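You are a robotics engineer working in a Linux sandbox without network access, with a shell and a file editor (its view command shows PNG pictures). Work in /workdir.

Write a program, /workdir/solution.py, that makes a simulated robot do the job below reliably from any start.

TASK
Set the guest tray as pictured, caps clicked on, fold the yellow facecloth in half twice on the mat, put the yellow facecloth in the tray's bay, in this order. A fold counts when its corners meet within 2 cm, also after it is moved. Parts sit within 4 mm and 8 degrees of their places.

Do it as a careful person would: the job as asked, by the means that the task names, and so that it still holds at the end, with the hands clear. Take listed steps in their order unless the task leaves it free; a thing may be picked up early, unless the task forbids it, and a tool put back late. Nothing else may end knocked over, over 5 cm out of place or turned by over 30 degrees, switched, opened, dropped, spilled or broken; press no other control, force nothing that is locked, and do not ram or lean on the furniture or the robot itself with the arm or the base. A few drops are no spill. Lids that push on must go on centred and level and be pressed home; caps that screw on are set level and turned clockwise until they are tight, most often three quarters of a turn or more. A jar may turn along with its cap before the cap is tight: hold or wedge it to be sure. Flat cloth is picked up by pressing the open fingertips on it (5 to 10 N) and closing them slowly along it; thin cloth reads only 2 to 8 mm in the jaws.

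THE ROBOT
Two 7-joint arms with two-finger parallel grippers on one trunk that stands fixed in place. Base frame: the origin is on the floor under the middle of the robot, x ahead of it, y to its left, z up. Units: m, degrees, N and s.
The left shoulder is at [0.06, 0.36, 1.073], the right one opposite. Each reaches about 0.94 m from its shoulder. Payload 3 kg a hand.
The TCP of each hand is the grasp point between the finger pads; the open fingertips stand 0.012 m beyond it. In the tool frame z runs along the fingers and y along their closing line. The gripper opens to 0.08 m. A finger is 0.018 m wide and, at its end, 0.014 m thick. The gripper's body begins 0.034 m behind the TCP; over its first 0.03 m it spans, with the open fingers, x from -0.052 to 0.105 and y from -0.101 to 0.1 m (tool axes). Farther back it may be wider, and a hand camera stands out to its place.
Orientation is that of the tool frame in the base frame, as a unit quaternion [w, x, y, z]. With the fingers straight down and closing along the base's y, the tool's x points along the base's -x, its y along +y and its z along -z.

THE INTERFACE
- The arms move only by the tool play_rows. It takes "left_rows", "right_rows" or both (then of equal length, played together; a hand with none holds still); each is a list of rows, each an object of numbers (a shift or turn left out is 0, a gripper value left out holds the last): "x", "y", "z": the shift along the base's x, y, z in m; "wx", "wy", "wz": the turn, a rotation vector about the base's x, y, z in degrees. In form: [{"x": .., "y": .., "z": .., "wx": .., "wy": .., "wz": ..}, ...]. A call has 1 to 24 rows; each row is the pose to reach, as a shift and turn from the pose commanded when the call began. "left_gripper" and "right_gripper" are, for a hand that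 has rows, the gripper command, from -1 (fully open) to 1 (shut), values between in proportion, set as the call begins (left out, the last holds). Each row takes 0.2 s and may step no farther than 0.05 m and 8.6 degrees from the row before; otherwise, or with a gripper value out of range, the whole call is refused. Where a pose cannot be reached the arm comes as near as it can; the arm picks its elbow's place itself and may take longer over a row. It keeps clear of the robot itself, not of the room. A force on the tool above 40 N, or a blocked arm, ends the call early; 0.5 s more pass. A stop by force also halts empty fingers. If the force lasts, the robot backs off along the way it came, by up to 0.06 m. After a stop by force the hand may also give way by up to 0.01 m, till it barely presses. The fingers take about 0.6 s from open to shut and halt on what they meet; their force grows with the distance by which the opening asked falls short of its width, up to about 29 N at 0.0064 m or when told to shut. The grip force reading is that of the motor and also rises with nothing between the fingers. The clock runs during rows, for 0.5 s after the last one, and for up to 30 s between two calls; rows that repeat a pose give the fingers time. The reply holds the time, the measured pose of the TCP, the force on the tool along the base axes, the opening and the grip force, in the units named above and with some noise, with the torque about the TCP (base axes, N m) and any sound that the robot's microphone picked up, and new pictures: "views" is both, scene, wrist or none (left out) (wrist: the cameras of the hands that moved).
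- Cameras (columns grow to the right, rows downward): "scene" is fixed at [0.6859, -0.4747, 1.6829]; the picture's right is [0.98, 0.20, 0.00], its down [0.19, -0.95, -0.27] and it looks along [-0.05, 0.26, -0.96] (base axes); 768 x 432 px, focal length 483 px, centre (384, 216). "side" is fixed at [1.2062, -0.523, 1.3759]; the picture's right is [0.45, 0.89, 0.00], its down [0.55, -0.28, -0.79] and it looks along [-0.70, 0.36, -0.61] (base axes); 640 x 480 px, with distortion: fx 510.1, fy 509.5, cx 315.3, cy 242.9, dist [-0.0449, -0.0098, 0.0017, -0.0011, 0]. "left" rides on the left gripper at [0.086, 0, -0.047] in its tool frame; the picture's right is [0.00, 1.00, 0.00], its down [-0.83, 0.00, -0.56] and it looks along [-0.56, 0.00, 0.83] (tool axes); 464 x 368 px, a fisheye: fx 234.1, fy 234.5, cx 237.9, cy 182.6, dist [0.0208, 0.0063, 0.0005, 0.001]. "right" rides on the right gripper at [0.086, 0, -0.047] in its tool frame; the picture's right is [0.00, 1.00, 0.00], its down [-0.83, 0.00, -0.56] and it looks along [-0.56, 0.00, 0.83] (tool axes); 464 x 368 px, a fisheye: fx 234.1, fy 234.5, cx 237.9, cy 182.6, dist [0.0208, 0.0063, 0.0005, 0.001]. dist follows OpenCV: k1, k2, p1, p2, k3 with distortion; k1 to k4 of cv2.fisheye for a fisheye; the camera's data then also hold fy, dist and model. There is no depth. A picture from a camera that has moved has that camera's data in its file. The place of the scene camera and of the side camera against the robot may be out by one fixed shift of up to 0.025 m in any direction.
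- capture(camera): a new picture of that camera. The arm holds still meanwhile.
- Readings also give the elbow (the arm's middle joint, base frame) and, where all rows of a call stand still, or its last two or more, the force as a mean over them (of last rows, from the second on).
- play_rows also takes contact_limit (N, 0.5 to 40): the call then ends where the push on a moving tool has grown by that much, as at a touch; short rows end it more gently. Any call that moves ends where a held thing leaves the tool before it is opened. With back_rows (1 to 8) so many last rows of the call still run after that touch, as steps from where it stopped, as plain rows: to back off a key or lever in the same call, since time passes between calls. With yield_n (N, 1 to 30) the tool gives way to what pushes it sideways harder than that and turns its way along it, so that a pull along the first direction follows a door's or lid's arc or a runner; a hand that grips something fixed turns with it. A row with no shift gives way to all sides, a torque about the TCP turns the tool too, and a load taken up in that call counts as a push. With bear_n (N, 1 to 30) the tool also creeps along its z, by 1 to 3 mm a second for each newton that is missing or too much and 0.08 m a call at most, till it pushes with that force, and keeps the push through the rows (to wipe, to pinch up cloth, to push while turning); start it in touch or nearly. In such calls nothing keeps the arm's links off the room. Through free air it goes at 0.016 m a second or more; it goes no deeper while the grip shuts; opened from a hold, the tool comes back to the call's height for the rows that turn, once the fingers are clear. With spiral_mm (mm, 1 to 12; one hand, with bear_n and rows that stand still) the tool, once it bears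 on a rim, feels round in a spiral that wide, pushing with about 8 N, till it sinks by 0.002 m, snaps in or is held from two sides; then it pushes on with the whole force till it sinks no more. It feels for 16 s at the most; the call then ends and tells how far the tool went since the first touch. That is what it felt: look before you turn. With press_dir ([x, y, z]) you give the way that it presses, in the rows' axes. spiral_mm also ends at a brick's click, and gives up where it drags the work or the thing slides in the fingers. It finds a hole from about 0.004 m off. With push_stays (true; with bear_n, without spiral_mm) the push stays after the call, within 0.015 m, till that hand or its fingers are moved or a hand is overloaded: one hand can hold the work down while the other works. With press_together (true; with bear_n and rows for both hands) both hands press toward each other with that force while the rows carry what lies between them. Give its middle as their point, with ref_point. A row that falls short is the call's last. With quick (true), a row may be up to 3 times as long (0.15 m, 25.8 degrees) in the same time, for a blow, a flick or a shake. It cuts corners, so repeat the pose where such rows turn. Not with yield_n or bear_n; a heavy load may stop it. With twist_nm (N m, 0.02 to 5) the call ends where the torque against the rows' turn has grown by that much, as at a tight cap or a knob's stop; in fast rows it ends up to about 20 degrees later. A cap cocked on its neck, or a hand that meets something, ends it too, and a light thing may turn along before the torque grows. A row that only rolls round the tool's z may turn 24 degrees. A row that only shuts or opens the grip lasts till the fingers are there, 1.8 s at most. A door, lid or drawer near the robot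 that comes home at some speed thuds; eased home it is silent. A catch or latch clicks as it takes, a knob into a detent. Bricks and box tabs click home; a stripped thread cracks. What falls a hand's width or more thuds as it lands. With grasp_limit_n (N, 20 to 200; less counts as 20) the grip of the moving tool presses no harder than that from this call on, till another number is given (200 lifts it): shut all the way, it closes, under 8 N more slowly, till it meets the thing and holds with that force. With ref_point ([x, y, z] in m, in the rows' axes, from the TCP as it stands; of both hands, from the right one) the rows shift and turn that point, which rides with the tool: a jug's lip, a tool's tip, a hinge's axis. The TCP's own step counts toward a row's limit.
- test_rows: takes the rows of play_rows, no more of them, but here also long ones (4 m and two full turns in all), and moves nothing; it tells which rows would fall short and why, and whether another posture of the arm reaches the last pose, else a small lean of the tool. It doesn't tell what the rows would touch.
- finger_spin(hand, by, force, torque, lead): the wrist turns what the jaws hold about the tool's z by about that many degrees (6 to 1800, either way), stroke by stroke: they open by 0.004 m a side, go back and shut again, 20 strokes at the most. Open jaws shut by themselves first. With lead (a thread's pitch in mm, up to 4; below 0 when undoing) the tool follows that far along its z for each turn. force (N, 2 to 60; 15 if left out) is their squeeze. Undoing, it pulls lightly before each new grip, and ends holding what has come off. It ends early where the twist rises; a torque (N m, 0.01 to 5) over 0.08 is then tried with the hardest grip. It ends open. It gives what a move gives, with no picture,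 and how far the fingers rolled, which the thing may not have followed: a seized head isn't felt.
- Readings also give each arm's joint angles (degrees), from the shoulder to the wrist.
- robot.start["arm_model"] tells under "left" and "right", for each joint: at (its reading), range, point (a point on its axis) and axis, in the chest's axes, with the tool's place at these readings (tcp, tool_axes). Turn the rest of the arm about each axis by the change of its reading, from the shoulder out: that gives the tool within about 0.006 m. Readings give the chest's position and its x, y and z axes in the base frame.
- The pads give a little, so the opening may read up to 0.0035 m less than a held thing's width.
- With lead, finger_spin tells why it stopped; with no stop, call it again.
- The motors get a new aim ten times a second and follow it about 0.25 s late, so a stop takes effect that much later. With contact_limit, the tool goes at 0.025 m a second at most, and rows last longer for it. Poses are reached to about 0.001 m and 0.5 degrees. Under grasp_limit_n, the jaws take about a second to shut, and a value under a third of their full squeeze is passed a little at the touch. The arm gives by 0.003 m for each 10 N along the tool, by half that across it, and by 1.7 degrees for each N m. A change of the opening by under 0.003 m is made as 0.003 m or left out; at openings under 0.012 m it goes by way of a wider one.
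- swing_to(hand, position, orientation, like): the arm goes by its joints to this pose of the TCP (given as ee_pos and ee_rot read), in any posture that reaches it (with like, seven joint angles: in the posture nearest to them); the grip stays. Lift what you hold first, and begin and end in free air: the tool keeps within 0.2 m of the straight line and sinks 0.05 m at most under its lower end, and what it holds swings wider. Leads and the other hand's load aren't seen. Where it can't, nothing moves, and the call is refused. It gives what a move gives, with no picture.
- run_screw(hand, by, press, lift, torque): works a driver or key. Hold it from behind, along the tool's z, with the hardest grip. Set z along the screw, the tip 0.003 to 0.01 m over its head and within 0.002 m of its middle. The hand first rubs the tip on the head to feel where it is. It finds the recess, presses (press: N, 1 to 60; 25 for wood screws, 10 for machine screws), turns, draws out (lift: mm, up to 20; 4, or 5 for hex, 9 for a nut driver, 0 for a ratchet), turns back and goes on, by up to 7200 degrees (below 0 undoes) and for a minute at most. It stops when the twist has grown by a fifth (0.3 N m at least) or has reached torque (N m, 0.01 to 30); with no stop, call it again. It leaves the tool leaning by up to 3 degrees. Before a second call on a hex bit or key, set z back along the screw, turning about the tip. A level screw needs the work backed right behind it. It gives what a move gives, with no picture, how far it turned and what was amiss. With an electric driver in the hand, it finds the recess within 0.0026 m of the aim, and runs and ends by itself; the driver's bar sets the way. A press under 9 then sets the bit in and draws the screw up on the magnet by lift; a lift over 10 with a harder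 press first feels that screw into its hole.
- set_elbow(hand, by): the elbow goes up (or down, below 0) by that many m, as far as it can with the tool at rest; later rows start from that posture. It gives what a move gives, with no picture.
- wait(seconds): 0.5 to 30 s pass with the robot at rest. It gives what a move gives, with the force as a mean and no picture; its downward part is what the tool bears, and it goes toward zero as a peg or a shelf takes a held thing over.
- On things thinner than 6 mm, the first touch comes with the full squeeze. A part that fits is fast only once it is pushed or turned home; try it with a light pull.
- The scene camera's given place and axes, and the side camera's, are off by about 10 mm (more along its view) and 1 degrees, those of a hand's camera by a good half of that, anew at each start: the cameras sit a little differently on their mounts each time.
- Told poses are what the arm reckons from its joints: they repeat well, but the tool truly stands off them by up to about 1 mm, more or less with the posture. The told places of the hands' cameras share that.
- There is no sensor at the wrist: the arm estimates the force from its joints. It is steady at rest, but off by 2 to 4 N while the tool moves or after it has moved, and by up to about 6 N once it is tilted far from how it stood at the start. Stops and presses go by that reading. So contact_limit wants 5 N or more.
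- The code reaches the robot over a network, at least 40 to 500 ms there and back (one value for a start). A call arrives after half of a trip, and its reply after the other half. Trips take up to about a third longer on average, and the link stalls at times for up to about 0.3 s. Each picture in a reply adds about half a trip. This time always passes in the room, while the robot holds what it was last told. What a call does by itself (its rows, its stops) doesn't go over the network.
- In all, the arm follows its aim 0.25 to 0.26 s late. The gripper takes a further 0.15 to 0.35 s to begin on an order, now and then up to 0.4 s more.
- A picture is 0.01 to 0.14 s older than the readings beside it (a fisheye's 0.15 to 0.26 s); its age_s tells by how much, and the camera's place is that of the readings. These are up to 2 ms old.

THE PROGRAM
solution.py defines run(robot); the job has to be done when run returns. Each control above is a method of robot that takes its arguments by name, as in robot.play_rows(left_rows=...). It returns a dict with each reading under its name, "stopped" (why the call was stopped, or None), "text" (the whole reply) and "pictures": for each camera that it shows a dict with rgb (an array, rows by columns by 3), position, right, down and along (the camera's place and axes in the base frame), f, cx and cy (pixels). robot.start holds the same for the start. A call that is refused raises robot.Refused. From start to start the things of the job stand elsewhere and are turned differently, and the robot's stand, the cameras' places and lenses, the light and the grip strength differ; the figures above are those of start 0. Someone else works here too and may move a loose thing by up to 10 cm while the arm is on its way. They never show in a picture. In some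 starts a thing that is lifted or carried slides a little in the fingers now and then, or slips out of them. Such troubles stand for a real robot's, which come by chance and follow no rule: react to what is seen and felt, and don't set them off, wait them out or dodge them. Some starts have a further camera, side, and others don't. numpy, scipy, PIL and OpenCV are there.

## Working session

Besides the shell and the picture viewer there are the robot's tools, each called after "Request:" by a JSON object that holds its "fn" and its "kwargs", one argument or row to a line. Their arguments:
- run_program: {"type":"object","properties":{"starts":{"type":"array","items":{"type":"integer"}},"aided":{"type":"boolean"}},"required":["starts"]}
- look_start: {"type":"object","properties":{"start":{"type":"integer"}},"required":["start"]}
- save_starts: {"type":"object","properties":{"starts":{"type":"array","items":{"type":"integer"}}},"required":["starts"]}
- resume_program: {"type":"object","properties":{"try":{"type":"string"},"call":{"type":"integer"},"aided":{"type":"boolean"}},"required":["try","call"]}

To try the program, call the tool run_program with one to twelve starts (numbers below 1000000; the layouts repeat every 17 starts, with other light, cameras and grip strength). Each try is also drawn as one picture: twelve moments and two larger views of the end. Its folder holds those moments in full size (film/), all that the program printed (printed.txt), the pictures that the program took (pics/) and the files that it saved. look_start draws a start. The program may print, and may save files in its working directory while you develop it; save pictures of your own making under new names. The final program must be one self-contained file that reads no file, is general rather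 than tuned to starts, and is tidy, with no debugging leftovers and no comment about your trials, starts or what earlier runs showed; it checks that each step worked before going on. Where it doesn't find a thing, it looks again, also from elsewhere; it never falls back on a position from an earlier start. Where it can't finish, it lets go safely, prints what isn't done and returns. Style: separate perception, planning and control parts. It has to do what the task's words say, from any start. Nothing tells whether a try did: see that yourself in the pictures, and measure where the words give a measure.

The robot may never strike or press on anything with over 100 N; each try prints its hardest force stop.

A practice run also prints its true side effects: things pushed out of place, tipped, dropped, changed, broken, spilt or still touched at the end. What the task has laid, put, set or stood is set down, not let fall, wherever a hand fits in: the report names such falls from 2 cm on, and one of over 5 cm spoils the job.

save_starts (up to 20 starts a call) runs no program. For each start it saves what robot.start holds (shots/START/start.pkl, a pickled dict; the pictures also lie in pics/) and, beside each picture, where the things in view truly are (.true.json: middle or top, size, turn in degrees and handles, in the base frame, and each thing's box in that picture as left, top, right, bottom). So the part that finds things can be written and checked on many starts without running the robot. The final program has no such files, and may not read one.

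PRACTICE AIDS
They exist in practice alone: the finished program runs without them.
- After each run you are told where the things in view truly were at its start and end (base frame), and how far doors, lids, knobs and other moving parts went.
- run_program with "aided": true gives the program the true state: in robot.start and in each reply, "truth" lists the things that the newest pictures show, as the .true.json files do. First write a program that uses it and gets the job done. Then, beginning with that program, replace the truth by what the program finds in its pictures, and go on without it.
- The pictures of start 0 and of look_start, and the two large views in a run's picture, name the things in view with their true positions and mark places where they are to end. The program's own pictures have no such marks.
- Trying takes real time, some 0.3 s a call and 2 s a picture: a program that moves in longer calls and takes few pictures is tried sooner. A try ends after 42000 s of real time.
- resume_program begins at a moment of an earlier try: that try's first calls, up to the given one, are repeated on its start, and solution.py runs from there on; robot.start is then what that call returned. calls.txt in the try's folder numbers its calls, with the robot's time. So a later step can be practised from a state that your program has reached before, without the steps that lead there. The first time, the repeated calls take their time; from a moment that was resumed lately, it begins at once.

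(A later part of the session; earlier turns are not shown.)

```bash
cd /workdir && cat src/a_kit.py src/e_plan.py
```

```text
# ======================================================================================
# The things of the job: their sizes, colours and places in the picture
# ======================================================================================

TABLE_HEIGHT = 0.74
TABLE_END, TABLE_FRONT = -0.182, -0.208
MAT_HALF, MAT_TOP = np.array([0.148, 0.158]), 0.003

# The instruction board leans back behind the tray.
BOARD_SPAN, BOARD_FOOT, BOARD_LEAN, BOARD_LENGTH = (-0.005, 0.45), 0.184, 29.0, 0.32

# Colours are (ln R/G, ln G/B), taken against the grey of the table.
COLOURS = {"mat": (-0.19, 0.11), "wood": (0.155, 0.32), "yellow": (0.27, 0.95), "teal": (-0.85, -0.01),
           "pink": (0.46, -0.17), "cream": (0.04, 0.135), "orange": (0.55, 0.7), "blue": (-0.27, -0.38),
           "green": (-0.2, 0.27), "brown": (0.22, 0.17)}

# The tray's frame lies under the middle of its bay.
TRAY_BESIDE_MAT = np.array([0.27, 0.08])
TRAY_ENDS, TRAY_HALF_WIDTH, TRAY_FLOOR, TRAY_WALL = (-0.085, 0.255), 0.084, 0.008, 0.021
TRAY_FEET, TRAY_HOLDERS = (-0.06, 0.235), (0.16, 0.0, TRAY_WALL)
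SOCKETS = [(0.1093 + 0.04065 * k, 0.05) for k in range(4)]
DISH_FRAME, POT_RING = (0.1338, -0.0396), (0.2163, -0.0396)
TRAY_RIMS = ([resample(rectangle(0.085, TRAY_HALF_WIDTH, TRAY_WALL, (x, 0)), 0.005) for x in (0.0, 0.17)]
             + [resample(rectangle(0.0375, 0.0275, 0.0135, DISH_FRAME), 0.004), circle(0.025, 0.0185, POT_RING)]
             + [circle(0.018, 0.026, centre) for centre in SOCKETS])


@dataclass(frozen=True, eq=False)
class Shape:
    """A kind of part. Its frame lies under its middle, with x along its longer side.

    A label hides the colour between two heights; sure is the share of outline that identifies it.
    """
    half: tuple
    height: float
    solids: tuple
    is_round: bool = False
    hollow: bool = False
    label: tuple = None
    sure: float = 0.7

    @property
    def radius(self):
        return self.half[0] if self.is_round else float(np.hypot(*self.half))

    @cached_property
    def skin(self):
        """Points all over its outside."""
        points = []
        for rings in self.solids:
            for low, high in zip(rings, rings[1:]):
                for share in np.linspace(0, 1, 2 + int((high[0, 2] - low[0, 2]) / 0.006)):
                    points.append(resample(low + share * (high - low), 0.004))
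        return np.vstack(points + [resample(self.solids[-1][-1] * [0.5, 0.5, 1], 0.006)])


def turned_shape(*solids, **traits):
    rings = tuple(tuple(circle(radius, z) for radius, z in profile) for profile in solids)
    radius = max(radius for profile in solids for radius, _ in profile)
    return Shape((radius, radius), solids[-1][-1][1], rings, is_round=True, **traits)


def block_shape(half, height, corner, bevel=0.0, **traits):
    levels = ((bevel, 0.0), (0.0, bevel), (0.0, height - bevel), (bevel, height))
    rings = tuple(rounded(half[0] - inset, half[1] - inset, corner - inset, z) for inset, z in levels)
    return Shape(half, height, (rings,), **traits)


BOTTLE = turned_shape([(0.013, 0.0), (0.015, 0.004), (0.015, 0.061), (0.009, 0.068)],
                      [(0.0075, 0.068), (0.0075, 0.08)], label=(0.02, 0.054), sure=0.45)
CAP = turned_shape([(0.012, 0.0), (0.012, 0.017)])
POT = turned_shape([(0.022, 0.0), (0.022, 0.046)], hollow=True, sure=0.45)
LID = turned_shape([(0.018, 0.0), (0.018, 0.008)], [(0.023, 0.008), (0.023, 0.018)])
DISH = block_shape((0.035, 0.025), 0.019, 0.004, hollow=True, sure=0.85)
REST = block_shape((0.031, 0.021), 0.012, 0.001)
SOAP = block_shape((0.025, 0.016), 0.018, 0.005, bevel=0.003)
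DISH_RIM = resample(rounded(0.0335, 0.0235, 0.003, DISH.height), 0.003)


@dataclass(frozen=True, eq=False)
class Part:
    """A part, and its place in the tray's frame: where it stands and on which other part."""
    name: str
    shape: Shape
    colour: str
    place: tuple
    base: "Part" = None


def kit():
    """The parts in the order of the instruction sheet."""
    colours = ("teal", "pink", "cream", "orange")
    bottles = [Part(f"{c} bottle", BOTTLE, c, (*xy, TRAY_FLOOR)) for c, xy in zip(colours, SOCKETS)]
    caps = [Part(f"{b.colour} cap", CAP, b.colour, (*b.place[:2], TRAY_FLOOR + 0.068), b) for b in bottles]
    dish = Part("soap dish", DISH, None, (*DISH_FRAME, TRAY_FLOOR))
    rest = Part("soap rest", REST, "brown", (*DISH_FRAME, TRAY_FLOOR + 0.004), dish)
    soap = Part("soap", SOAP, "green", (*DISH_FRAME, TRAY_FLOOR + 0.016), dish)
    pot = Part("cotton pot", POT, "blue", (*POT_RING, TRAY_FLOOR))
    lid = Part("pot lid", LID, "wood", (*POT_RING, TRAY_FLOOR + 0.039), pot)
    return [*bottles, *caps, dish, rest, soap, pot, lid]


KIT = kit()


# ======================================================================================
# Planning: reach, clearance and grasps
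# ======================================================================================

FINGERTIP, HOVER = 0.012, 0.08
CAMERA_IN_HAND, CAMERA_ALONG = np.array([0.086, 0.0, -0.047]), np.array([-0.563, 0.0, 0.826])
WRIST_BEHIND, WRIST_ASIDE, WRIST_RADIUS = 0.207, 0.088, 0.07
CRAMPED_STRETCH, LEAST_STRETCH, EASY_STRETCH, FULL_STRETCH = 0.25, 0.38, 0.71, 0.7185
WRIST_TURN, WORKING_TURN = (-100.0, 198.0), 45.0
HANDED = {"left": -1, "right": 1}
LANE_EDGE = -0.018
BOARD = np.array([[x, BOARD_FOOT + s * np.sin(np.radians(BOARD_LEAN)), s * np.cos(np.radians(BOARD_LEAN))]
                  for x in np.linspace(*BOARD_SPAN, 24) for s in np.linspace(0, BOARD_LENGTH, 33)])


def viewpoint(xy, height, yaw, pitch):
    """The hand pose whose camera looks at a spot on the table from that height."""
    axes = Frame.of_hand(pose((0, 0), 0, yaw, pitch)).axes
    along = axes @ CAMERA_ALONG
    position = np.array([*xy, 0]) + along * height / along[2] - axes @ CAMERA_IN_HAND
    return pose(position, position[2], yaw, pitch)


def overhead(xy, height, yaw):
    """A hand pose whose camera is straight above a spot."""
    return viewpoint(xy + height / 4 * direction(yaw), height, yaw, -20)


@dataclass
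class Arm:
    """Where an arm can take its hand."""
    shoulder: np.ndarray
    side: str = "right"

    def outward(self, point):
        return heading(point[:2] - self.shoulder[:2])

    def wrist(self, hand_pose):
        hand = Frame.of_hand(hand_pose)
        toward = hand.local(self.shoulder)[:2]
        return hand([*toward * WRIST_ASIDE / length(toward), -WRIST_BEHIND])

    def bulk(self, hand_pose):
        """Points round the hand's body and its wrist."""
        body = [resample(rectangle(0.08, 0.101, z, (0.028, 0)), 0.03) for z in (-0.034, -0.07, -0.11)]
        return np.vstack([Frame.of_hand(hand_pose)(np.vstack(body)), self.wrist(hand_pose) + circle(WRIST_RADIUS, 0, count=12)])

    def stretch(self, hand_pose):
        return length(self.wrist(hand_pose) - self.shoulder)

    def wound(self, hand_pose):
        """The same pose with its yaw in the wrist's range, or None if the wrist cannot turn there."""
        low, high = sorted(HANDED[self.side] * np.array(WRIST_TURN))
        turn = wrap(hand_pose[3] - self.outward(hand_pose), (low + high) / 2)
        if not low <= turn <= high:
            return None
        return np.array([*hand_pose[:3], self.outward(hand_pose) + turn, *hand_pose[4:]])

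    def looking_at(self, xy, height, turn, pitch):
        """A viewpoint with the hand turned by that much from outward, or less if that would cramp the arm."""
        for turn in np.linspace(turn, 0, 10):
            hand_pose = viewpoint(xy, height, self.outward(np.array(xy)) + turn, pitch)
            if self.stretch(hand_pose) > LEAST_STRETCH:
                break
        return self.within_reach(hand_pose)

    def eased(self, hand_pose):
        """The pose, leaning toward the shoulder or away from it if the arm would be cramped or stretched."""
        way = direction(self.outward(hand_pose) - hand_pose[3])
        lean = np.array([0, 0, 0, 0, *way]) * (-1 if self.stretch(hand_pose) < LEAST_STRETCH else 1)
        for degrees in range(0, 40, 2):
            if CRAMPED_STRETCH < self.stretch(hand_pose + degrees * lean) < EASY_STRETCH - 0.02:
                break
        return hand_pose + degrees * lean

    def within_reach(self, hand_pose):
        """The pose, drawn in toward the shoulder if the arm is too short for it, or eased if the arm would be cramped."""
        if self.stretch(hand_pose) < CRAMPED_STRETCH:
            return self.eased(hand_pose)
        inward = pose(-0.005 * direction(self.outward(hand_pose)), 0, 0)
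        while self.stretch(hand_pose) > FULL_STRETCH:
            hand_pose = hand_pose + inward
        return hand_pose


def hand_boxes(opening):
    """The hand as boxes (low corner, high corner) in the tool frame, with y folded over."""
    gap = opening / 2
    return np.array([[[-0.009, gap, -0.004], [0.009, gap + 0.014, FINGERTIP]],
                     [[-0.01, gap, -0.012], [0.01, gap + 0.02, -0.004]],
                     [[-0.01, gap, -0.034], [0.01, gap + 0.027, -0.012]],
                     [[-0.052, 0.0, -0.11], [0.105, 0.101, -0.034]],
                     [[-0.06, 0.0, -0.26], [0.06, 0.06, -0.11]]])


def clearance(arm, hand_pose, opening, points):
    """The gap between the hand or wrist and the nearest of the points; negative where they overlap."""
    if not len(points):
        return np.inf
    local = Frame.of_hand(hand_pose).local(points)
    local[:, 1] = np.abs(local[:, 1])
    boxes = hand_boxes(opening)[:, :, None]
    hand = np.maximum(boxes[:, 0] - local, local - boxes[:, 1]).max(axis=2).min()
    return min(hand, np.linalg.norm(points - arm.wrist(hand_pose), axis=1).min() - WRIST_RADIUS)


def hand_corners(hand_pose, opening):
    """The corners of the hand's boxes, a row of them for each box."""
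    corners = [list(product(box[:, 0], [*box[:, 1], *-box[:, 1]], box[:, 2])) for box in hand_boxes(opening)]
    return Frame.of_hand(hand_pose)(corners)


def fixtures(scene):
    return np.vstack([BOARD, scene.tray(np.vstack(TRAY_RIMS)), scene.clutter])


def obstacles(scene, without=()):
    parts = [frame(part.shape.skin) for part, frame in scene.frames().items() if part not in without]
    return np.vstack([fixtures(scene), *parts])


@dataclass(frozen=True)
class Grasp:
    """A way to hold a part: the hand's pose in the part's frame, and the jaws' opening and final width.

    A fitting grasp leaves the part free to go into its place in the tray. A grasp for a part that
    has fallen over names the pitch of the hand at which to put it down again.
    """
    pose: np.ndarray
    opening: float
    width: float
    fitting: bool
    cost: float = 0.0
    skew: float = 0.0
    end_pitch: float = None

    def on(self, frame, shut=False):
        return (frame @ Frame.of_hand(self.pose + [0, 0, 0, 0 if shut else self.skew, 0, 0])).hand_pose(0)

    def held(self):
        """The part's frame in the tool frame."""
        return Frame.of_hand(self.pose).inverse()


GRIP_HEIGHT = {BOTTLE: 0.055, CAP: 0.0165, POT: 0.036, LID: 0.017, DISH: 0.0245, REST: 0.0185, SOAP: 0.0185}

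# For a fallen part: where on its axis to hold it, how far the hand may lean as it puts it down,
# and from what tilt the part comes to stand by itself.
RIGHTING = {BOTTLE: (0.055, -80, 10), POT: (0.036, -62, 28), CAP: (0.0085, -52, 38), LID: (0.011, -75, 45)}


def upright_grasps(shape):
    """Grasps from straight above, as (spot, height, yaw, width, margins of the opening, fitting)."""
    height = GRIP_HEIGHT[shape]
    if shape.is_round:
        return [((0, 0), height, yaw, 2 * shape.radius, (0.022, 0.012), True) for yaw in range(0, 360, 15)]
    long, short = shape.half
    grasps = []
    for turn in (0, 180):
        grasps.append(((0, 0), height, 90 + turn, 2 * long, (0.016, 0.009), True))
        grasps.append(((0, 0), height, turn, 2 * short, (0.022, 0.009), True))
        grasps.append(((0, 0), 0.0155, 90 + turn, 2 * long, (0.016, 0.009), False))
        for x in (0.0, 0.012 - long, long - 0.012):
            grasps.append(((x, 0), 0.0155, turn, 2 * short, (0.022, 0.009), False))
            if shape.hollow:
                grasps += [((0.75 * x, side * (short - 0.0015)), 0.018, turn, 0.003, (0.01,), False) for side in (-1, 1)]
    return grasps


def righting_grasps(shape):
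    """Grasps of a round part that lies on its side or its head: to stand it up, or else to lay it down in a handier way."""
    height, steepest, settles = RIGHTING[shape]
    grasps = []
    for pitch, yaw, short, margin in product((-165, -150, -130, -105, -90, -80, -70, -57, 70, 90), range(0, 360, 20), (0.004, 0.008), (0.026, 0.012)):
        stands = -pitch <= settles - steepest and pitch < 0
        end_pitch = max(pitch if stands else pitch - 90 * np.sign(pitch), steepest)
        spot = Frame.of_hand(pose((0, 0), shape.height - height if pitch < -120 else height, yaw, pitch))([0, 0, -short])
        cost = (3 + abs(pitch + 65) / 10 if stands else 11) + 200 * short - 40 * margin
        grasps.append(Grasp(pose(spot, spot[2], yaw, pitch), 2 * shape.radius + margin, 2 * shape.radius, False, cost, 0.0, end_pitch))
    return grasps


def grasps_of(shape):
    """All grasps of a shape: also leaning ones, which reach farther, and skewed ones, which turn it as they shut."""
    grasps = righting_grasps(shape) if shape.is_round else []
    for spot, height, yaw, width, margins, fitting in upright_grasps(shape):
        for pitch in (0, -15, -25, -35, -45, 15):
            leaning = pose(spot, height, yaw, pitch)
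            leaning = raised(leaning, max(0.0015 - hand_corners(leaning, 0)[0, :, 2].min(), 0))
            if hand_corners(leaning, 0)[3, :, 2].min() < 0.004:
                continue
            cost = abs(pitch) / 15 + 40 * length(spot) + 0.3 * (fitting and not shape.is_round)
            grasps += [Grasp(leaning, min(width + margin, 0.08), width, fitting and not pitch, cost + 0.7 * k)
                       for k, margin in enumerate(margins)]
            if shape is REST and pitch < 0:
                grasps += [Grasp(leaning, min(width + 0.03, 0.08), width, False, cost + 3, skew) for skew in (-18, 18)]
    return grasps


GRASPS = {shape: grasps_of(shape) for shape in GRIP_HEIGHT}


@dataclass
class Move:
    """Take a part with a grasp and put it at a frame: into its place, or aside."""
    part: Part
    grasp: Grasp
    goal: Frame
    final: bool


class Planner:
    """Chooses grasps, places to put things and routes for one arm."""

    def __init__(self, scene, arm):
        self.scene, self.arm = scene, arm

    def strain(self, hand_pose, opening, points, least=0.0015):
        """The cost of a hand pose: higher when it is tight or stretched, infinite when it will not do."""
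        hand_pose = self.arm.wound(hand_pose)
        if hand_pose is None or not CRAMPED_STRETCH - 0.02 < (stretch := self.arm.stretch(hand_pose)) < FULL_STRETCH:
            return np.inf
        gap = clearance(self.arm, hand_pose, opening, points)
        if gap < least:
            return np.inf
        turn = abs(hand_pose[3] - self.arm.outward(hand_pose) - WORKING_TURN)
        return 200 * max(0.009 - gap, 0) + 400 * max(stretch - EASY_STRETCH, 0) + turn / 150

    def _over_ground(self, hand_pose, opening):
        corners = hand_corners(hand_pose, opening).reshape(-1, 3)
        return (corners[:, 2] - self.scene.support(corners[:, :2])).min()

    def _best_goal(self, grasp, goals, points, least):
        costs = [self.strain(grasp.on(goal, shut=True), grasp.width + 0.007, points, least) for goal in goals]
        return min(costs), goals[int(np.argmin(costs))]

    def _picks(self, part, grasps, points):
        """The grasps that can be made where the part stands, the easiest first: those with a free view of it."""
        frame, picks = self.scene.frames()[part], []
        for grasp in grasps:
            lean = 180 - (frame @ Frame.of_hand(grasp.pose)).tilt
            if lean > 48 or self._over_ground(hand_pose := grasp.on(frame), grasp.opening) < 0.0003:
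                continue
            if np.isfinite(cost := grasp.cost + self.strain(hand_pose, grasp.opening, points)):
                camera = Frame.of_hand(raised(hand_pose, HOVER))(CAMERA_IN_HAND)
                hidden = distance_to_segment(points, frame([0, 0, part.shape.height]), camera).min() < 0.012
                picks.append((cost + 2 * hidden + abs(hand_pose[5]) / 12, grasp))
        return sorted(picks, key=lambda pick: pick[0])

    def into_place(self, part):
        """Moves that take the part straight to its place, the easiest first."""
        points = obstacles(self.scene, [part])
        around_place = obstacles(self.scene, [part, part.base])
        place = self.scene.place_of(part)
        goals = [place @ Frame.level(0, 0, 0, yaw) for yaw in (range(0, 360, 15) if part.shape.is_round else (0, 180))]
        moves = []
        for cost, grasp in self._picks(part, [grasp for grasp in GRASPS[part.shape] if grasp.fitting], points)[:6]:
            extra, goal = self._best_goal(grasp, goals, around_place, -0.001)
            if np.isfinite(extra):
                moves.append((cost + extra, Move(part, grasp, goal, True)))
        return [move for _, move in sorted(moves, key=lambda entry: entry[0])]

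    def free_spots(self, part, near, keep_out):
        """Spots on the table or in the tray's bay with room all round, the nearest first."""
        points = np.vstack([obstacles(self.scene, [part])[len(BOARD):], self.scene.cloth])[::3, :2]
        on_table = Chart((0.2, TABLE_FRONT + 0.07), (0.5, 0.1), 0.02).xy.reshape(-1, 2)
        in_bay = self.scene.tray(with_height(Chart((-0.04, -0.04), (0.05, 0.05), 0.04).xy.reshape(-1, 2), 0))[:, :2]
        spots = [xy for xy in [*on_table[~self.scene.over_tray(on_table, 0.03)], *in_bay]
                 if not keep_out(xy) and self.arm.stretch(pose(xy, 0.02, 0)) < EASY_STRETCH - 0.04]
        room = [np.linalg.norm(points - xy, axis=1).min() - part.shape.radius for xy in spots]
        costs = [length(xy - near) + 6 * max(0.055 - gap, 0) + 0.2 * self.scene.over_tray(xy) for xy, gap in zip(spots, room)]
        return [spots[k] for k in np.argsort(costs) if room[k] > 0.012]

    def _rests(self, part, grasp, frame, xy):
        """Frames in which a part that is taken from that frame may be put down on a spot."""
        ground = self.scene.support(xy)
        if grasp.end_pitch is None:
            yaws = frame.yaw + np.array([0, -30, 30, -90, 90]) if part.shape.is_round else wrap(np.array([0, 90]), frame.yaw, 180)
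            return [Frame.level(*xy, ground, yaw) for yaw in yaws]
        rests = []
        for turn in (175, 195, 150, 125, 100):
            hand_pose = pose(xy, 0, self.arm.outward(xy) + turn, grasp.end_pitch)
            lowest = min((Frame.of_hand(hand_pose) @ grasp.held())(part.shape.skin)[:, 2].min(),
                         hand_corners(hand_pose, grasp.opening)[..., 2].min() - 0.005)
            rests.append(Frame.of_hand(raised(hand_pose, ground - lowest)) @ grasp.held())
        return rests

    def resting(self, part, grasp, frame, keep_out=lambda xy: False):
        """The move that puts a held part from that frame on a free spot where it can be gripped fit for its place, or None."""
        points = obstacles(self.scene, [part])
        fitting = [other for other in GRASPS[part.shape] if other.fitting]
        for xy in self.free_spots(part, frame.xy, keep_out)[::2]:
            cost, goal = self._best_goal(grasp, self._rests(part, grasp, frame, xy), points, 0.004)
            upright = Frame.level(*xy, self.scene.support(xy), goal.yaw)
            if np.isfinite(cost) and any(self.strain(other.on(upright), other.opening, points, 0.006) < 2 for other in fitting):
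                return Move(part, grasp, goal, False)
        return None

    def aside(self, part, keep_out=lambda xy: False):
        """Moves that put the part on a free spot in easy reach."""
        picks = self._picks(part, GRASPS[part.shape], obstacles(self.scene, [part]))[:4]
        return [move for _, grasp in picks if (move := self.resting(part, grasp, self.scene.frames()[part], keep_out))]

    def unblock(self, part):
        """Moves that put aside another part which is in the way of taking this one."""
        laden = [other.base for other in self.scene.placed]
        others = {other: frame(other.shape.skin) for other, frame in self.scene.frames().items()
                  if other is not part and (other in self.scene.loose or (other.shape is BOTTLE and other not in laden))}
        choices = []
        for cost, grasp in self._picks(part, GRASPS[part.shape], obstacles(self.scene, [part, *others]))[:40]:
            hand_pose = grasp.on(self.scene.loose[part])
            blockers = [other for other, skin in others.items() if clearance(self.arm, hand_pose, grasp.opening, skin) < 0.002]
            choices.append((cost + 4 * len(blockers), blockers))
        near = self.scene.loose[part].xy
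        for _, blockers in sorted(choices, key=lambda choice: choice[0]):
            for other in blockers:
                if moves := self.aside(other, lambda xy: length(xy - near) < 0.16 or (abs(xy[1] - near[1]) < 0.09 and near[0] > 0.3)):
                    return moves
        return []

    def route(self, start, goal, opening, load=None):
        """A way up, across and down. With a load (part, frame in the tool) it goes round things and stays as low as it can."""
        points = np.vstack([obstacles(self.scene), self.scene.cloth])
        corners = [start, self._detour(start, goal, points, load[0].shape.radius), goal] if load else [start, goal]
        way = [start] + [step for a, b in zip(corners, corners[1:]) for step in line(a, b, 2 * steps_between(a, b, 0.024 if load else 0.036))]
        lowest = min(start[2], goal[2], 0.02) if load else max(start[2], goal[2])
        heights = [next((z for z in np.arange(lowest, 0.5, 0.006) if self._passes(at_height(step, z), opening, points, load)), 0.5)
                   for step in way]
        heights[0], heights[-1] = max(heights[0], min(start[2], goal[2])), max(heights[-1], goal[2])
        heights = ndimage.maximum_filter1d(heights, 5 if load else 2 * len(way))
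        route = [at_height(step, z) for step, z in zip(way[::2], heights[::2])]
        route[:1] = line(start, route[0], steps_between(start, route[0], 0.024)) * bool(abs(heights[0] - start[2]) > 0.001)
        return [self.arm.within_reach(step) for step in route] + [goal] * bool(heights[-1] > goal[2])

    def _detour(self, start, goal, points, radius):
        """The pose by which a load of that radius passes over the least."""
        chart = Chart((-0.2, -0.25), (0.7, 0.25), 0.005)
        cells = np.round((points[:, :2] - chart.low) / chart.cell).astype(int).clip(0, np.array(chart.xy.shape[1::-1]) - 1)
        heights = np.zeros(chart.xy.shape[:2], np.float32)
        np.maximum.at(heights, (cells[:, 1], cells[:, 0]), points[:, 2])
        heights = cv2.dilate(heights, disc(round((radius + 0.01) / chart.cell)))
        spots = np.vstack([(start + goal)[:2] / 2, Chart((0.0, -0.12), (0.5, 0.13), 0.02).xy.reshape(-1, 2)])
        reach = max(length((end - [*self.arm.shoulder, 0, 0, 0])[:2]) for end in (start, goal))
        spots = spots[np.linalg.norm(spots - self.arm.shoulder[:2], axis=1) <= max(reach, 0.72)]
        costs, legs = 0, []
        for end in (start[:2], goal[:2]):
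            legs.append(np.linalg.norm(spots - end, axis=1) + 1e-6)
            cells = (np.linspace(end, spots, 40) - chart.low) / chart.cell
            costs += legs[-1] * (0.02 + ndimage.map_coordinates(heights, cells.T[::-1], order=0).mean(axis=1))
        best = np.argmin(costs)
        between = start + (goal - start) * legs[0][best] / (legs[0][best] + legs[1][best])
        return np.array([*spots[best], *between[2:]])

    def _passes(self, hand_pose, opening, points, load):
        hand_pose = self.arm.within_reach(hand_pose)
        if load:
            skin = (Frame.of_hand(hand_pose) @ load[1])(load[0].shape.skin)
            middle = skin[:, :2].mean(0)
            near = np.linalg.norm(points[:, :2] - middle, axis=1) < np.linalg.norm(skin[:, :2] - middle, axis=1).max() + 0.008
            below = points[near, 2].max(initial=float(self.scene.support(middle)))
            if skin[:, 2].min() < below + 0.014 or self._over_ground(hand_pose, opening) < 0.01:
                return False
        return clearance(self.arm, hand_pose, opening, points) > 0.004

    def parking(self, cloth):
        """Where to take a heap with that footprint, and where to leave it clear of the tray's lane."""
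        middle = cloth.mean(0)
        yaw = wrap(heading(np.linalg.svd(cloth - middle, full_matrices=False)[2][0]), 0, 180)
        local = Frame.level(*middle, 0, yaw).local(np.column_stack([cloth, 0 * cloth[:, 0]]))
        waist = np.array([0, np.median(local[np.abs(local[:, 0]) < 0.02, 1]), 0])
        parts = np.array([frame.xy for frame in self.scene.loose.values()] + [[1.0, 0.0]])

        def cost(goal):
            xy = goal(local - waist)[:, :2]
            crowding = max(0.05 - np.linalg.norm(xy[:, None] - parts, axis=2).min(), 0)
            return (3 * max(xy[:, 1].max() - LANE_EDGE + 0.02, 0) + 3 * crowding + max(TABLE_FRONT - xy[:, 1].min(), 0)
                    + max(TABLE_END - xy[:, 0].min(), 0) + 0.1 * length(goal.xy - [-0.02, -0.1]))

        goals = [Frame.level(x, y, 0, turn) for x in np.arange(-0.08, 0.01, 0.01) for y in np.arange(-0.14, -0.07, 0.01)
                 for turn in range(-20, 21, 5)]
        return Frame.level(*middle, 0, yaw) @ Frame.level(*waist, 0), min(goals, key=cost)
```

```bash
cd /workdir && cat src/g_worker.py src/h_tray.py src/j_run.py
```

```text
# ======================================================================================
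# Control: getting about the bench
# ======================================================================================

HAND = "right"
LEFT_REST = np.array([0.32, 0.4, 1.1])
SURVEYS = ((170, -0.1), (10, -0.06), (110, 0.02))


def find_mat(rig):
    """Set the rig's bench frame roughly, from the cameras that overlook the table."""
    cameras = ["scene"]
    for retreat in (0.0, 0.1, 0.1):
        if retreat:
            rig.move_both({side: [rig.pose(side) + [-retreat / 2, outward * retreat, retreat, 0, 0, 0]]
                           for side, outward in (("left", 1), ("right", -1))})
            cameras = list(rig.robot.start["pictures"])
        if bench := find_bench([rig.look(camera) for camera in cameras]):
            rig.bench = bench
            return
    raise Trouble("the mat and the tray were not found")


def left_rest(rig):
    rest = rig.bench.local(LEFT_REST)
    return pose(rest, rest[2], heading(rest - rig.shoulder("left")))


def rest_left_arm(rig):
    now = rig.pose("left")
    rig.move("left", at_height(now, max(now[2], OVER_BOARD)), left_rest(rig))
    if rig.is_twisted("left"):
        rig.untwist("left")
        rig.move("left", left_rest(rig))


def calibrate_hand_camera(rig):
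    """Look at the mat from all sides, to learn its exact place and how the camera sits on the hand."""
    rig.move(HAND, at_height(rig.pose(HAND), max(rig.pose(HAND)[2], 0.24)))
    views = []
    for _ in range(3):
        arm, corner = Arm(rig.shoulder(HAND)), MAT_HALF * [1, -1]
        for hand_pose in [arm.looking_at((0, 0), 0.27, -60, -30),
                          *(pose(corner, 0.125, arm.outward(corner) + turn) for turn in (-40, 50, 140)),
                          arm.looking_at((0.06, 0), 0.25, 170, -25), arm.looking_at((0, 0), 0.28, 50, -25)]:
            height = max(hand_pose[2], rig.pose(HAND)[2])
            rig.move(HAND, at_height(rig.pose(HAND), height), at_height(hand_pose, height), hand_pose, opening=FULL_OPENING, hold=1)
            views.append(rig.look(HAND))
        rig.greys[HAND] = np.median([view.grey for view in views], axis=0)
        for view in views:
            view.grey = rig.greys[HAND]
        rig.bench, rig.mounts[HAND], share = calibrate(views, rig.bench, (45, 30, 20, 12, 6, 3, 2, 2), rig.mounts.get(HAND))
        NOTE("calibrated", share)
        if share > 0.45:
            return
    raise Trouble("the mat's edge was not seen clearly enough to measure by")


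class Worker:
    """The right arm at the bench: it travels over what stands there, and looks.

    Its load is the part that it holds, with that part's frame in the tool.
    """

    def __init__(self, rig):
        self.rig, self.scene = rig, Scene()
        self.arm = Arm(rig.shoulder(HAND))
        self.planner = Planner(self.scene, self.arm)
        self.load = None

    @property
    def pose(self):
        return self.rig.pose(HAND)

    def go(self, goal, opening=None):
        """Travel to a pose in free air, by way of a higher one if the way is blocked. Returns why it stopped, or None."""
        wound = self.arm.wound(goal)
        goal = goal if wound is None else wound
        stopped = None
        for _ in range(2):
            if self.load is None and (stopped or self.rig.is_twisted(HAND)):
                self.rig.untwist(HAND)
            elif stopped:
                self.rise(0.05)
            route = self.planner.route(self.pose, goal, max(opening or 0, self.rig.width(HAND)), self.load)
            stopped = self.rig.move(HAND, *route, opening=None if self.load else opening, step=0.028 if self.load else 0.04, hold=1)
            if not stopped or "left the tool" in stopped:
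                break
        return stopped

    def rise(self, by):
        return self.rig.move(HAND, self.arm.within_reach(raised(self.pose, by)), step=0.025, hold=1)

    def lower(self, target, limit=8):
        """Go straight down to a pose, or until something is touched. Returns the height left."""
        target = np.array([*target[:3], wrap(target[3], self.pose[3]), *target[4:]])
        if length((target - self.pose)[:2]) > 0.002 or np.abs(target - self.pose)[3:].max() > 1.5:
            self.rig.move(HAND, at_height(target, self.pose[2]), step=0.02)
        self.rig.move(HAND, target, step=0.02, contact_limit=limit)
        return self.pose[2] - target[2]

    def look(self):
        return self.rig.look(HAND)

    def look_down(self, xy, height, turn=170, pitch=-34):
        """A picture of a spot, with the hand turned by that much from the way the arm reaches."""
        hand_pose = self.arm.looking_at(xy, height, turn, pitch)
        if self.scene.tray is None:
            self.rig.move(HAND, hand_pose, hold=1)
        else:
            self.go(hand_pose, FULL_OPENING)
        return self.look()

    def look_overhead(self, xy, height, yaw):
        self.go(self.arm.within_reach(overhead(xy, height, yaw)), FULL_OPENING)
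        return self.look()

    def survey(self, turn, y):
        """Look over the whole bench for the tray and the upright parts. Returns the pictures."""
        views = [self.look_down((x, y), 0.27, turn, -34 if turn > 90 else -15) for x in (0.08, 0.2, 0.33, 0.46)]
        expected = self.scene.tray.xy if self.scene.tray else TRAY_BESIDE_MAT
        if any(self.scene.see_tray(view) for view in sorted(views, key=lambda view: abs(view.frame.xy[0] - expected[0] - 0.085))):
            self.scene.survey(views)
            views.append(self.find_tray())
        return views

    def find_all(self):
        """Survey the bench until the tray and all the parts are seen, from other sides if need be."""
        for turn, y in SURVEYS:
            self.survey(turn, y)
            if len(self.scene.loose) == len(KIT):
                break
        if self.scene.tray is None:
            raise Trouble("the tray was not found")

    def find(self, part, near=None):
        """Look for a part that may lie anyhow: first round a spot, then all over the bench. Tells whether it was found."""
        self.scene.forget(part)
        if near is not None:
            self.scene.see_changes(view := self.look_down(near, 0.3))
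            if self.pick_out(part, [view]):
                return True
        return any(self.pick_out(part, self.survey(turn, y)) for turn, y in SURVEYS)

    def pick_out(self, part, views):
        """Look from three sides at the spots where these pictures hint at a part. Tells whether it was found."""
        NOTE("seek", part.name)
        for xy in self.scene.suspects(views, part)[:2]:
            close = [self.look_down(xy, 0.2, turn, pitch) for turn, pitch in ((175, -8), (55, -4), (-65, -4))]
            if self.scene.see_tumbled(close, part, xy):
                CHECK("tumbled", part, self.scene.loose[part])
                return True
        return False

    def look_at_tray(self, turn, height=0.24):
        """A picture from straight above the tray's holders if the tray is found in it, else None."""
        spot = self.scene.tray(TRAY_HOLDERS)[:2]
        view = self.look_overhead(spot, height, self.arm.outward(spot) + turn)
        return view if self.scene.see_tray(view) else None

    def find_tray(self):
        """Locate the tray from straight above, following it if it has been moved. Returns the picture."""
        for height in (0.24, 0.24, 0.36, 0.24):
            spot = self.scene.tray(TRAY_HOLDERS)[:2]
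            is_far = self.arm.stretch(overhead(spot, height, self.arm.outward(spot) + WORKING_TURN)) > FULL_STRETCH
            view = self.look_at_tray(170 if is_far else WORKING_TURN, height)
            CHECK("tray", None, self.scene.tray)
            if view and length(self.scene.tray(TRAY_HOLDERS)[:2] - spot) < 0.03:
                return view
        raise Trouble("the tray was not found")

    def true_up_camera(self):
        """Look at a cap and at the tray from three sides each, to take the last error out of the camera's mount."""
        caps = [part for part in self.scene.loose if part.shape is CAP]
        on_cap, on_tray = [], []
        for cap in sorted(caps, key=lambda part: (part.colour == "cream", self.scene.loose[part].xy[0]))[:1]:
            for turn in (WORKING_TURN - 110, WORKING_TURN, WORKING_TURN + 110):
                xy = self.scene.loose[cap].xy
                self.go(pose(xy, HOVER + 0.025, self.arm.outward(xy) + turn), FULL_OPENING)
                if self.scene.see_part(view := self.look(), cap):
                    on_cap.append((view.frame, self.scene.loose[cap]([0, 0, CAP.height / 2])))
        for turn in (WORKING_TURN + 110, WORKING_TURN - 90, WORKING_TURN):
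            if view := self.look_at_tray(turn):
                on_tray.append((view.frame, self.scene.tray(TRAY_HOLDERS)))
        NOTE("sightings", *[1000 * (np.array([p for _, p in s]) - s[0][1])[1:, :2].ravel().round(4) for s in (on_cap, on_tray) if s])
        self.rig.mounts[HAND] = true_up(self.rig.mounts[HAND], [on_cap, on_tray])
        self.find_tray()

    def find_cloth(self):
        for xy, height, turn in (((0, -0.03), 0.34, 60), ((0.08, -0.03), 0.4, 0), ((0.25, -0.05), 0.36, 150)):
            if self.scene.see_cloth(self.look_down(xy, height, turn, -28)):
                return
        raise Trouble("the cloth was not found")


# ======================================================================================
# The job: setting the tray
# ======================================================================================

TRAY_ON_MAT = Frame.level(-0.068, 0.078, MAT_TOP, 0)
ENTRY = {BOTTLE: 0.018, CAP: 0.012, POT: 0.0105, LID: 0.007, DISH: 0.0055, REST: 0.015, SOAP: 0.004}
INSIDE = {BOTTLE: 0.014, CAP: 0.008, POT: 0.007, LID: 0.004, DISH: 0.003, REST: 0.0115, SOAP: 0.012}
HOME_PRESS = 28


class TraySetter:
    """Slides the tray onto the mat, where all its places are in reach, fills it and slides it back."""

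    def __init__(self, worker):
        self.worker, self.rig, self.scene, self.planner = worker, worker.rig, worker.scene, worker.planner

    def set_tray(self):
        """Returns the parts that are not in their places at the end."""
        self.worker.find_all()
        home = self.scene.tray
        for attempt in range(2):
            self.fetch_tray()
            if attempt == 0:
                self.worker.true_up_camera()
            self.fill_tray()
            self.slide_tray(home, 0.006)
            if self.missing() or self.is_undisturbed():
                break
        return self.missing()

    def missing(self):
        return [part for part in KIT if part not in self.scene.placed]

    def is_undisturbed(self):
        """Look at the placed parts once more."""
        view = self.worker.find_tray()
        for part in KIT:
            if part.shape in (DISH, SOAP):
                self.scene.see_placed(view, part, 0.001)
        return not self.missing()

    def fetch_tray(self):
        self.park_cloth()
        for _ in range(4):
            in_lane = [part for part, frame in self.scene.loose.items()
                       if frame.xy[1] + part.shape.radius > LANE_EDGE + 0.01 and not self.scene.over_tray(frame.xy)]
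            moves = [move for part in in_lane for move in self.planner.aside(part, lambda xy: xy[1] > LANE_EDGE - 0.04)]
            if not moves:
                break
            self.make(moves[0])
        self.slide_tray(TRAY_ON_MAT, 0.012)

    def fill_tray(self):
        for part in KIT + KIT:
            if [other for other in self.missing() if other.place[:2] == part.place[:2]][:1] == [part]:
                self.set_part(part)

    def park_cloth(self):
        """Move the heap of cloth to the front of the mat, and turn over what still reaches into the tray's way."""
        for attempt in range(8):
            self.worker.find_cloth()
            cloth = self.scene.cloth[:, :2]
            in_lane = cloth[cloth[:, 1] > LANE_EDGE]
            NOTE("cloth", len(cloth), len(in_lane), cloth.min(0), cloth.max(0))
            if len(in_lane) < 3:
                return
            if attempt == 0 or len(in_lane) > len(cloth) / 4:
                self.shift_cloth(*self.planner.parking(cloth), 0.06)
            else:
                tip = cloth[np.linalg.norm(cloth - in_lane[np.argmax(in_lane[:, 1])], axis=1) < 0.04].mean(0)
                goal = np.array([np.clip(cloth[:, 0].mean(), -0.08, 0.02), TABLE_FRONT + 0.07])
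                self.shift_cloth(*(Frame.level(*xy, 0, heading(goal - tip) + 90) for xy in (tip, goal)), 0.11)
        raise Trouble("the cloth could not be cleared out of the tray's way")

    def shift_cloth(self, start, goal, arch):
        self.worker.go(pose(start.xy, 0.09, start.yaw), FULL_OPENING)
        self.worker.lower(pose(start.xy, 0.018, start.yaw), 14)
        self.rig.grip([HAND], 0.006)
        if not self.rig.holds_something(HAND):
            self.rig.grip([HAND])
        lifted, end = at_height(self.worker.pose, 0.06), pose(goal.xy, 0.06, self.worker.pose[3] + wrap(goal.yaw - start.yaw))
        self.rig.move(HAND, lifted, at_height((lifted + end) / 2, arch), end, step=0.025)
        self.worker.lower(at_height(end, 0.024))
        self.rig.grip([HAND], 0.07)
        self.worker.rise(0.08)

    def slide_tray(self, goal, tolerance):
        """Draw the tray by its near wall, lifted over the mat's edge, while its far end slides."""
        for _ in range(5):
            error = goal.inverse() @ self.scene.tray
            NOTE("tray error", error.xy, error.yaw)
            if length(error.xy) < tolerance and abs(error.yaw) < 300 * tolerance:
                return
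            start, end = (pose(frame([TRAY_ENDS[0], 0, 0]), frame.origin[2] + 0.0222, frame.yaw + 90) for frame in (self.scene.tray, goal))
            self.worker.go(raised(start, 0.05), 0.03)
            if self.worker.lower(start, 10) < 0.003:
                self.rig.grip([HAND])
                if self.rig.width(HAND) > 0.002:
                    lift = [0, 0, 0.014, 0, 0, 2.4]
                    self.rig.move(HAND, start + lift, step=0.008) or self.rig.move(HAND, end + lift, step=0.02, contact_limit=20)
                    self.rig.move(HAND, pose(self.worker.pose, end[2], self.worker.pose[3]), step=0.006, contact_limit=14)
                    self.scene.expect_tray(self.worker.pose[:2] - TRAY_ENDS[0] * direction(goal.yaw), goal.yaw)
                self.rig.grip([HAND], 0.03)
            self.worker.rise(0.06)
            self.worker.find_tray()
        raise Trouble("the tray could not be slid")

    def set_part(self, part):
        """Bring one part to its place, by way of a free spot if it cannot be held fit for that where it stands."""
        for attempt in range(10):
            if part not in self.scene.loose and not self.worker.find(part):
                return
            if moves := self.planner.into_place(part) or self.planner.aside(part) or self.planner.unblock(part):
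                self.make(moves[0])
            elif attempt % 3 == 2:
                return
            else:
                NOTE("M no move", part.name)
                self.worker.find(part)
            if part in self.scene.placed:
                return

    def make(self, move):
        """Carry out a move as far as it goes; the scene tells how it has ended."""
        NOTE("move", move.part.name, move.final, move.grasp.pose, move.grasp.opening, move.goal.xy)
        if self.take(move):
            self.insert(move) if move.final else self.set_aside(move)

    def take(self, move):
        """Have a close look at a part and grip it. Tells whether it is held."""
        part, grasp = move.part, move.grasp
        expected = self.scene.frames()[part]
        self.scene.forget(part)
        self.scene.loose[part] = expected
        self.worker.go(raised(grasp.on(expected), HOVER), grasp.opening)
        view = self.worker.look()
        self.scene.see_changes(view)
        if not self.scene.see_part(view, part):
            self.worker.find(part, expected.xy)
            return False
        CHECK("seen", part, self.scene.loose[part])
        change = expected.inverse() @ self.scene.loose[part]
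        if length(change.origin) > 0.008 or max(abs(change.yaw), change.tilt) > 6:
            return False
        target = grasp.on(self.scene.loose[part])
        if self.worker.lower(target, 10) < 0.003:
            self.rig.grip([HAND])
            if self.holds(grasp):
                off = self.rig.frame(HAND).local(target[:3]) * [1, 0, 1]
                self.worker.load = part, Frame(off, np.eye(3)) @ grasp.held()
                self.scene.forget(part)
                return True
            self.rig.grip([HAND], grasp.opening)
        self.worker.rise(HOVER)
        self.worker.find(part, expected.xy)
        return False

    def holds(self, grasp):
        return max(grasp.width - 0.0045, 0.0008) < self.rig.width(HAND) < grasp.width + 0.003

    def hand_for(self, frame):
        """The pose of the hand that puts its load at that frame."""
        return (frame @ self.worker.load[1].inverse()).hand_pose(self.worker.pose[3])

    def carry(self, move, frame, height):
        """Bring the held part so high over a frame. Tells whether it is still in the hand."""
        self.worker.go(raised(self.hand_for(frame), height))
        if self.holds(move.grasp):
            return True
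        NOTE("dropped", move.part.name)
        self.let_go(move)
        self.worker.find(move.part, self.worker.pose[:2])
        return False

    def let_go(self, move):
        """Open a little and rise; a finger that opens wide tends to draw the soap along."""
        self.rig.grip([HAND], move.grasp.width + (0.003 if move.part.shape is SOAP else 0.007))
        self.worker.load = None
        self.worker.rise(0.045)

    def set_aside(self, move):
        if self.carry(move, move.goal, 0.022):
            self.worker.lower(raised(self.hand_for(move.goal), -0.002), 7)
            self.scene.loose[move.part] = move.goal
            self.let_go(move)
            if move.grasp.end_pitch is not None:
                self.worker.find(move.part, move.goal.xy)

    def insert(self, move):
        """Put a held part into its place and see that it sits there; if it will not go in, put it down to be gripped anew."""
        part, snaps = move.part, self.rig.snaps
        turn = self.scene.place_of(part).inverse() @ move.goal
        for attempt in range(3):
            place = self.scene.place_of(part) @ turn
            if not self.carry(move, place, ENTRY[part.shape] + 0.022):
                return
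            CHECK("held", part, self.rig.frame(HAND) @ self.worker.load[1])
            if (attempt or self.scene.tray_stays(self.worker.look())) and self.seat(move, place):
                self.let_go(move)
                return self.click_on(part, snaps) if part.shape is CAP else self.inspect(part)
            if self.holds(move.grasp) and attempt < 2:
                self.worker.find_tray()
        in_bay = Move(part, move.grasp, self.scene.tray @ Frame.level(0, 0, TRAY_FLOOR, turn.yaw), False)
        self.set_aside(self.planner.resting(part, move.grasp, place) or in_bay)

    def seat(self, move, place):
        """Lower a held part into its holder, feeling for the way in if it meets the rim. Tells whether it went in."""
        shape, target = move.part.shape, self.hand_for(place)
        gap = self.worker.lower(raised(target, -0.002), 7) - 0.002
        NOTE("gap", gap)
        if gap > INSIDE[shape] and self.holds(move.grasp):
            self.rig.stay([HAND], 3, bear_n=9, spiral_mm=4)
            gap = self.worker.pose[2] - target[2]
            NOTE("gap after spiral", gap)
        if gap <= INSIDE[shape] and shape in (CAP, LID):
            self.rig.stay([HAND], 8, bear_n=HOME_PRESS)
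            gap = self.worker.pose[2] - target[2]
            NOTE("gap after press", gap)
        return -0.012 < gap <= INSIDE[shape]

    def click_on(self, cap, snaps):
        """A cap is in place once a further click has been heard; if none has, press it with the shut fingertips."""
        place = self.scene.place_of(cap)
        if self.rig.snaps == snaps:
            top = place([0, 0, CAP.height + FINGERTIP])
            self.rig.grip([HAND])
            self.worker.lower(pose(top, top[2], self.worker.pose[3]), 7)
            self.rig.stay([HAND], 10, bear_n=30)
            NOTE("gap after push", self.worker.pose[2] - top[2])
            self.worker.rise(0.03)
        if self.rig.snaps > snaps:
            self.scene.placed[cap] = self.scene.tray.inverse() @ place
        self.worker.find_tray()

    def inspect(self, part):
        """Look whether a part sits in its place: from above, and if it does not show there, from two sides."""
        NOTE("inspect", part.name)
        self.scene.see_placed(self.worker.find_tray(), part)
        for turn in (WORKING_TURN, WORKING_TURN + 60):
            if part not in self.scene.frames():
                top = self.scene.place_of(part)([0, 0, part.shape.height + HOVER])
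                self.worker.go(pose(top, top[2], self.worker.arm.outward(top) + turn), FULL_OPENING)
                self.scene.see_placed(self.worker.look(), part)
        CHECK("placed", part, self.scene.frames().get(part, self.scene.place_of(part)))


# ======================================================================================
# The whole job
# ======================================================================================

def withdraw(rig):
    """Lower whatever a hand still holds until it touches, let go and take both hands clear."""
    for side in HANDED:
        if rig.holds_something(side):
            rig.move(side, at_height(rig.pose(side), 0.03), step=0.02, contact_limit=7)
            rig.grip([side], min(rig.width(side) + 0.02, FULL_OPENING))
        rig.move(side, Arm(rig.shoulder(side), side).within_reach(at_height(rig.pose(side), max(rig.pose(side)[2], 0.22))))


def run(robot):
    rig = Rig(robot)
    HOOK(rig)
    to_do = ["set the tray", "fold the facecloth and put it in the bay"]
    try:
        find_mat(rig)
        rest_left_arm(rig)
        calibrate_hand_camera(rig)
        worker = Worker(rig)
        to_do[:1] = [f"put the {part.name} in its place" for part in TraySetter(worker).set_tray()]
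        STAGE("tray")
        Folder(worker).fold_and_stow()
        to_do.pop()
    except (Trouble, robot.Refused) as trouble:
        print(f"Stopped: {trouble}.")
    withdraw(rig)
    print(f"Not done: {'; '.join(to_do)}." if to_do else "The tray is set and the folded facecloth lies in its bay.")
```

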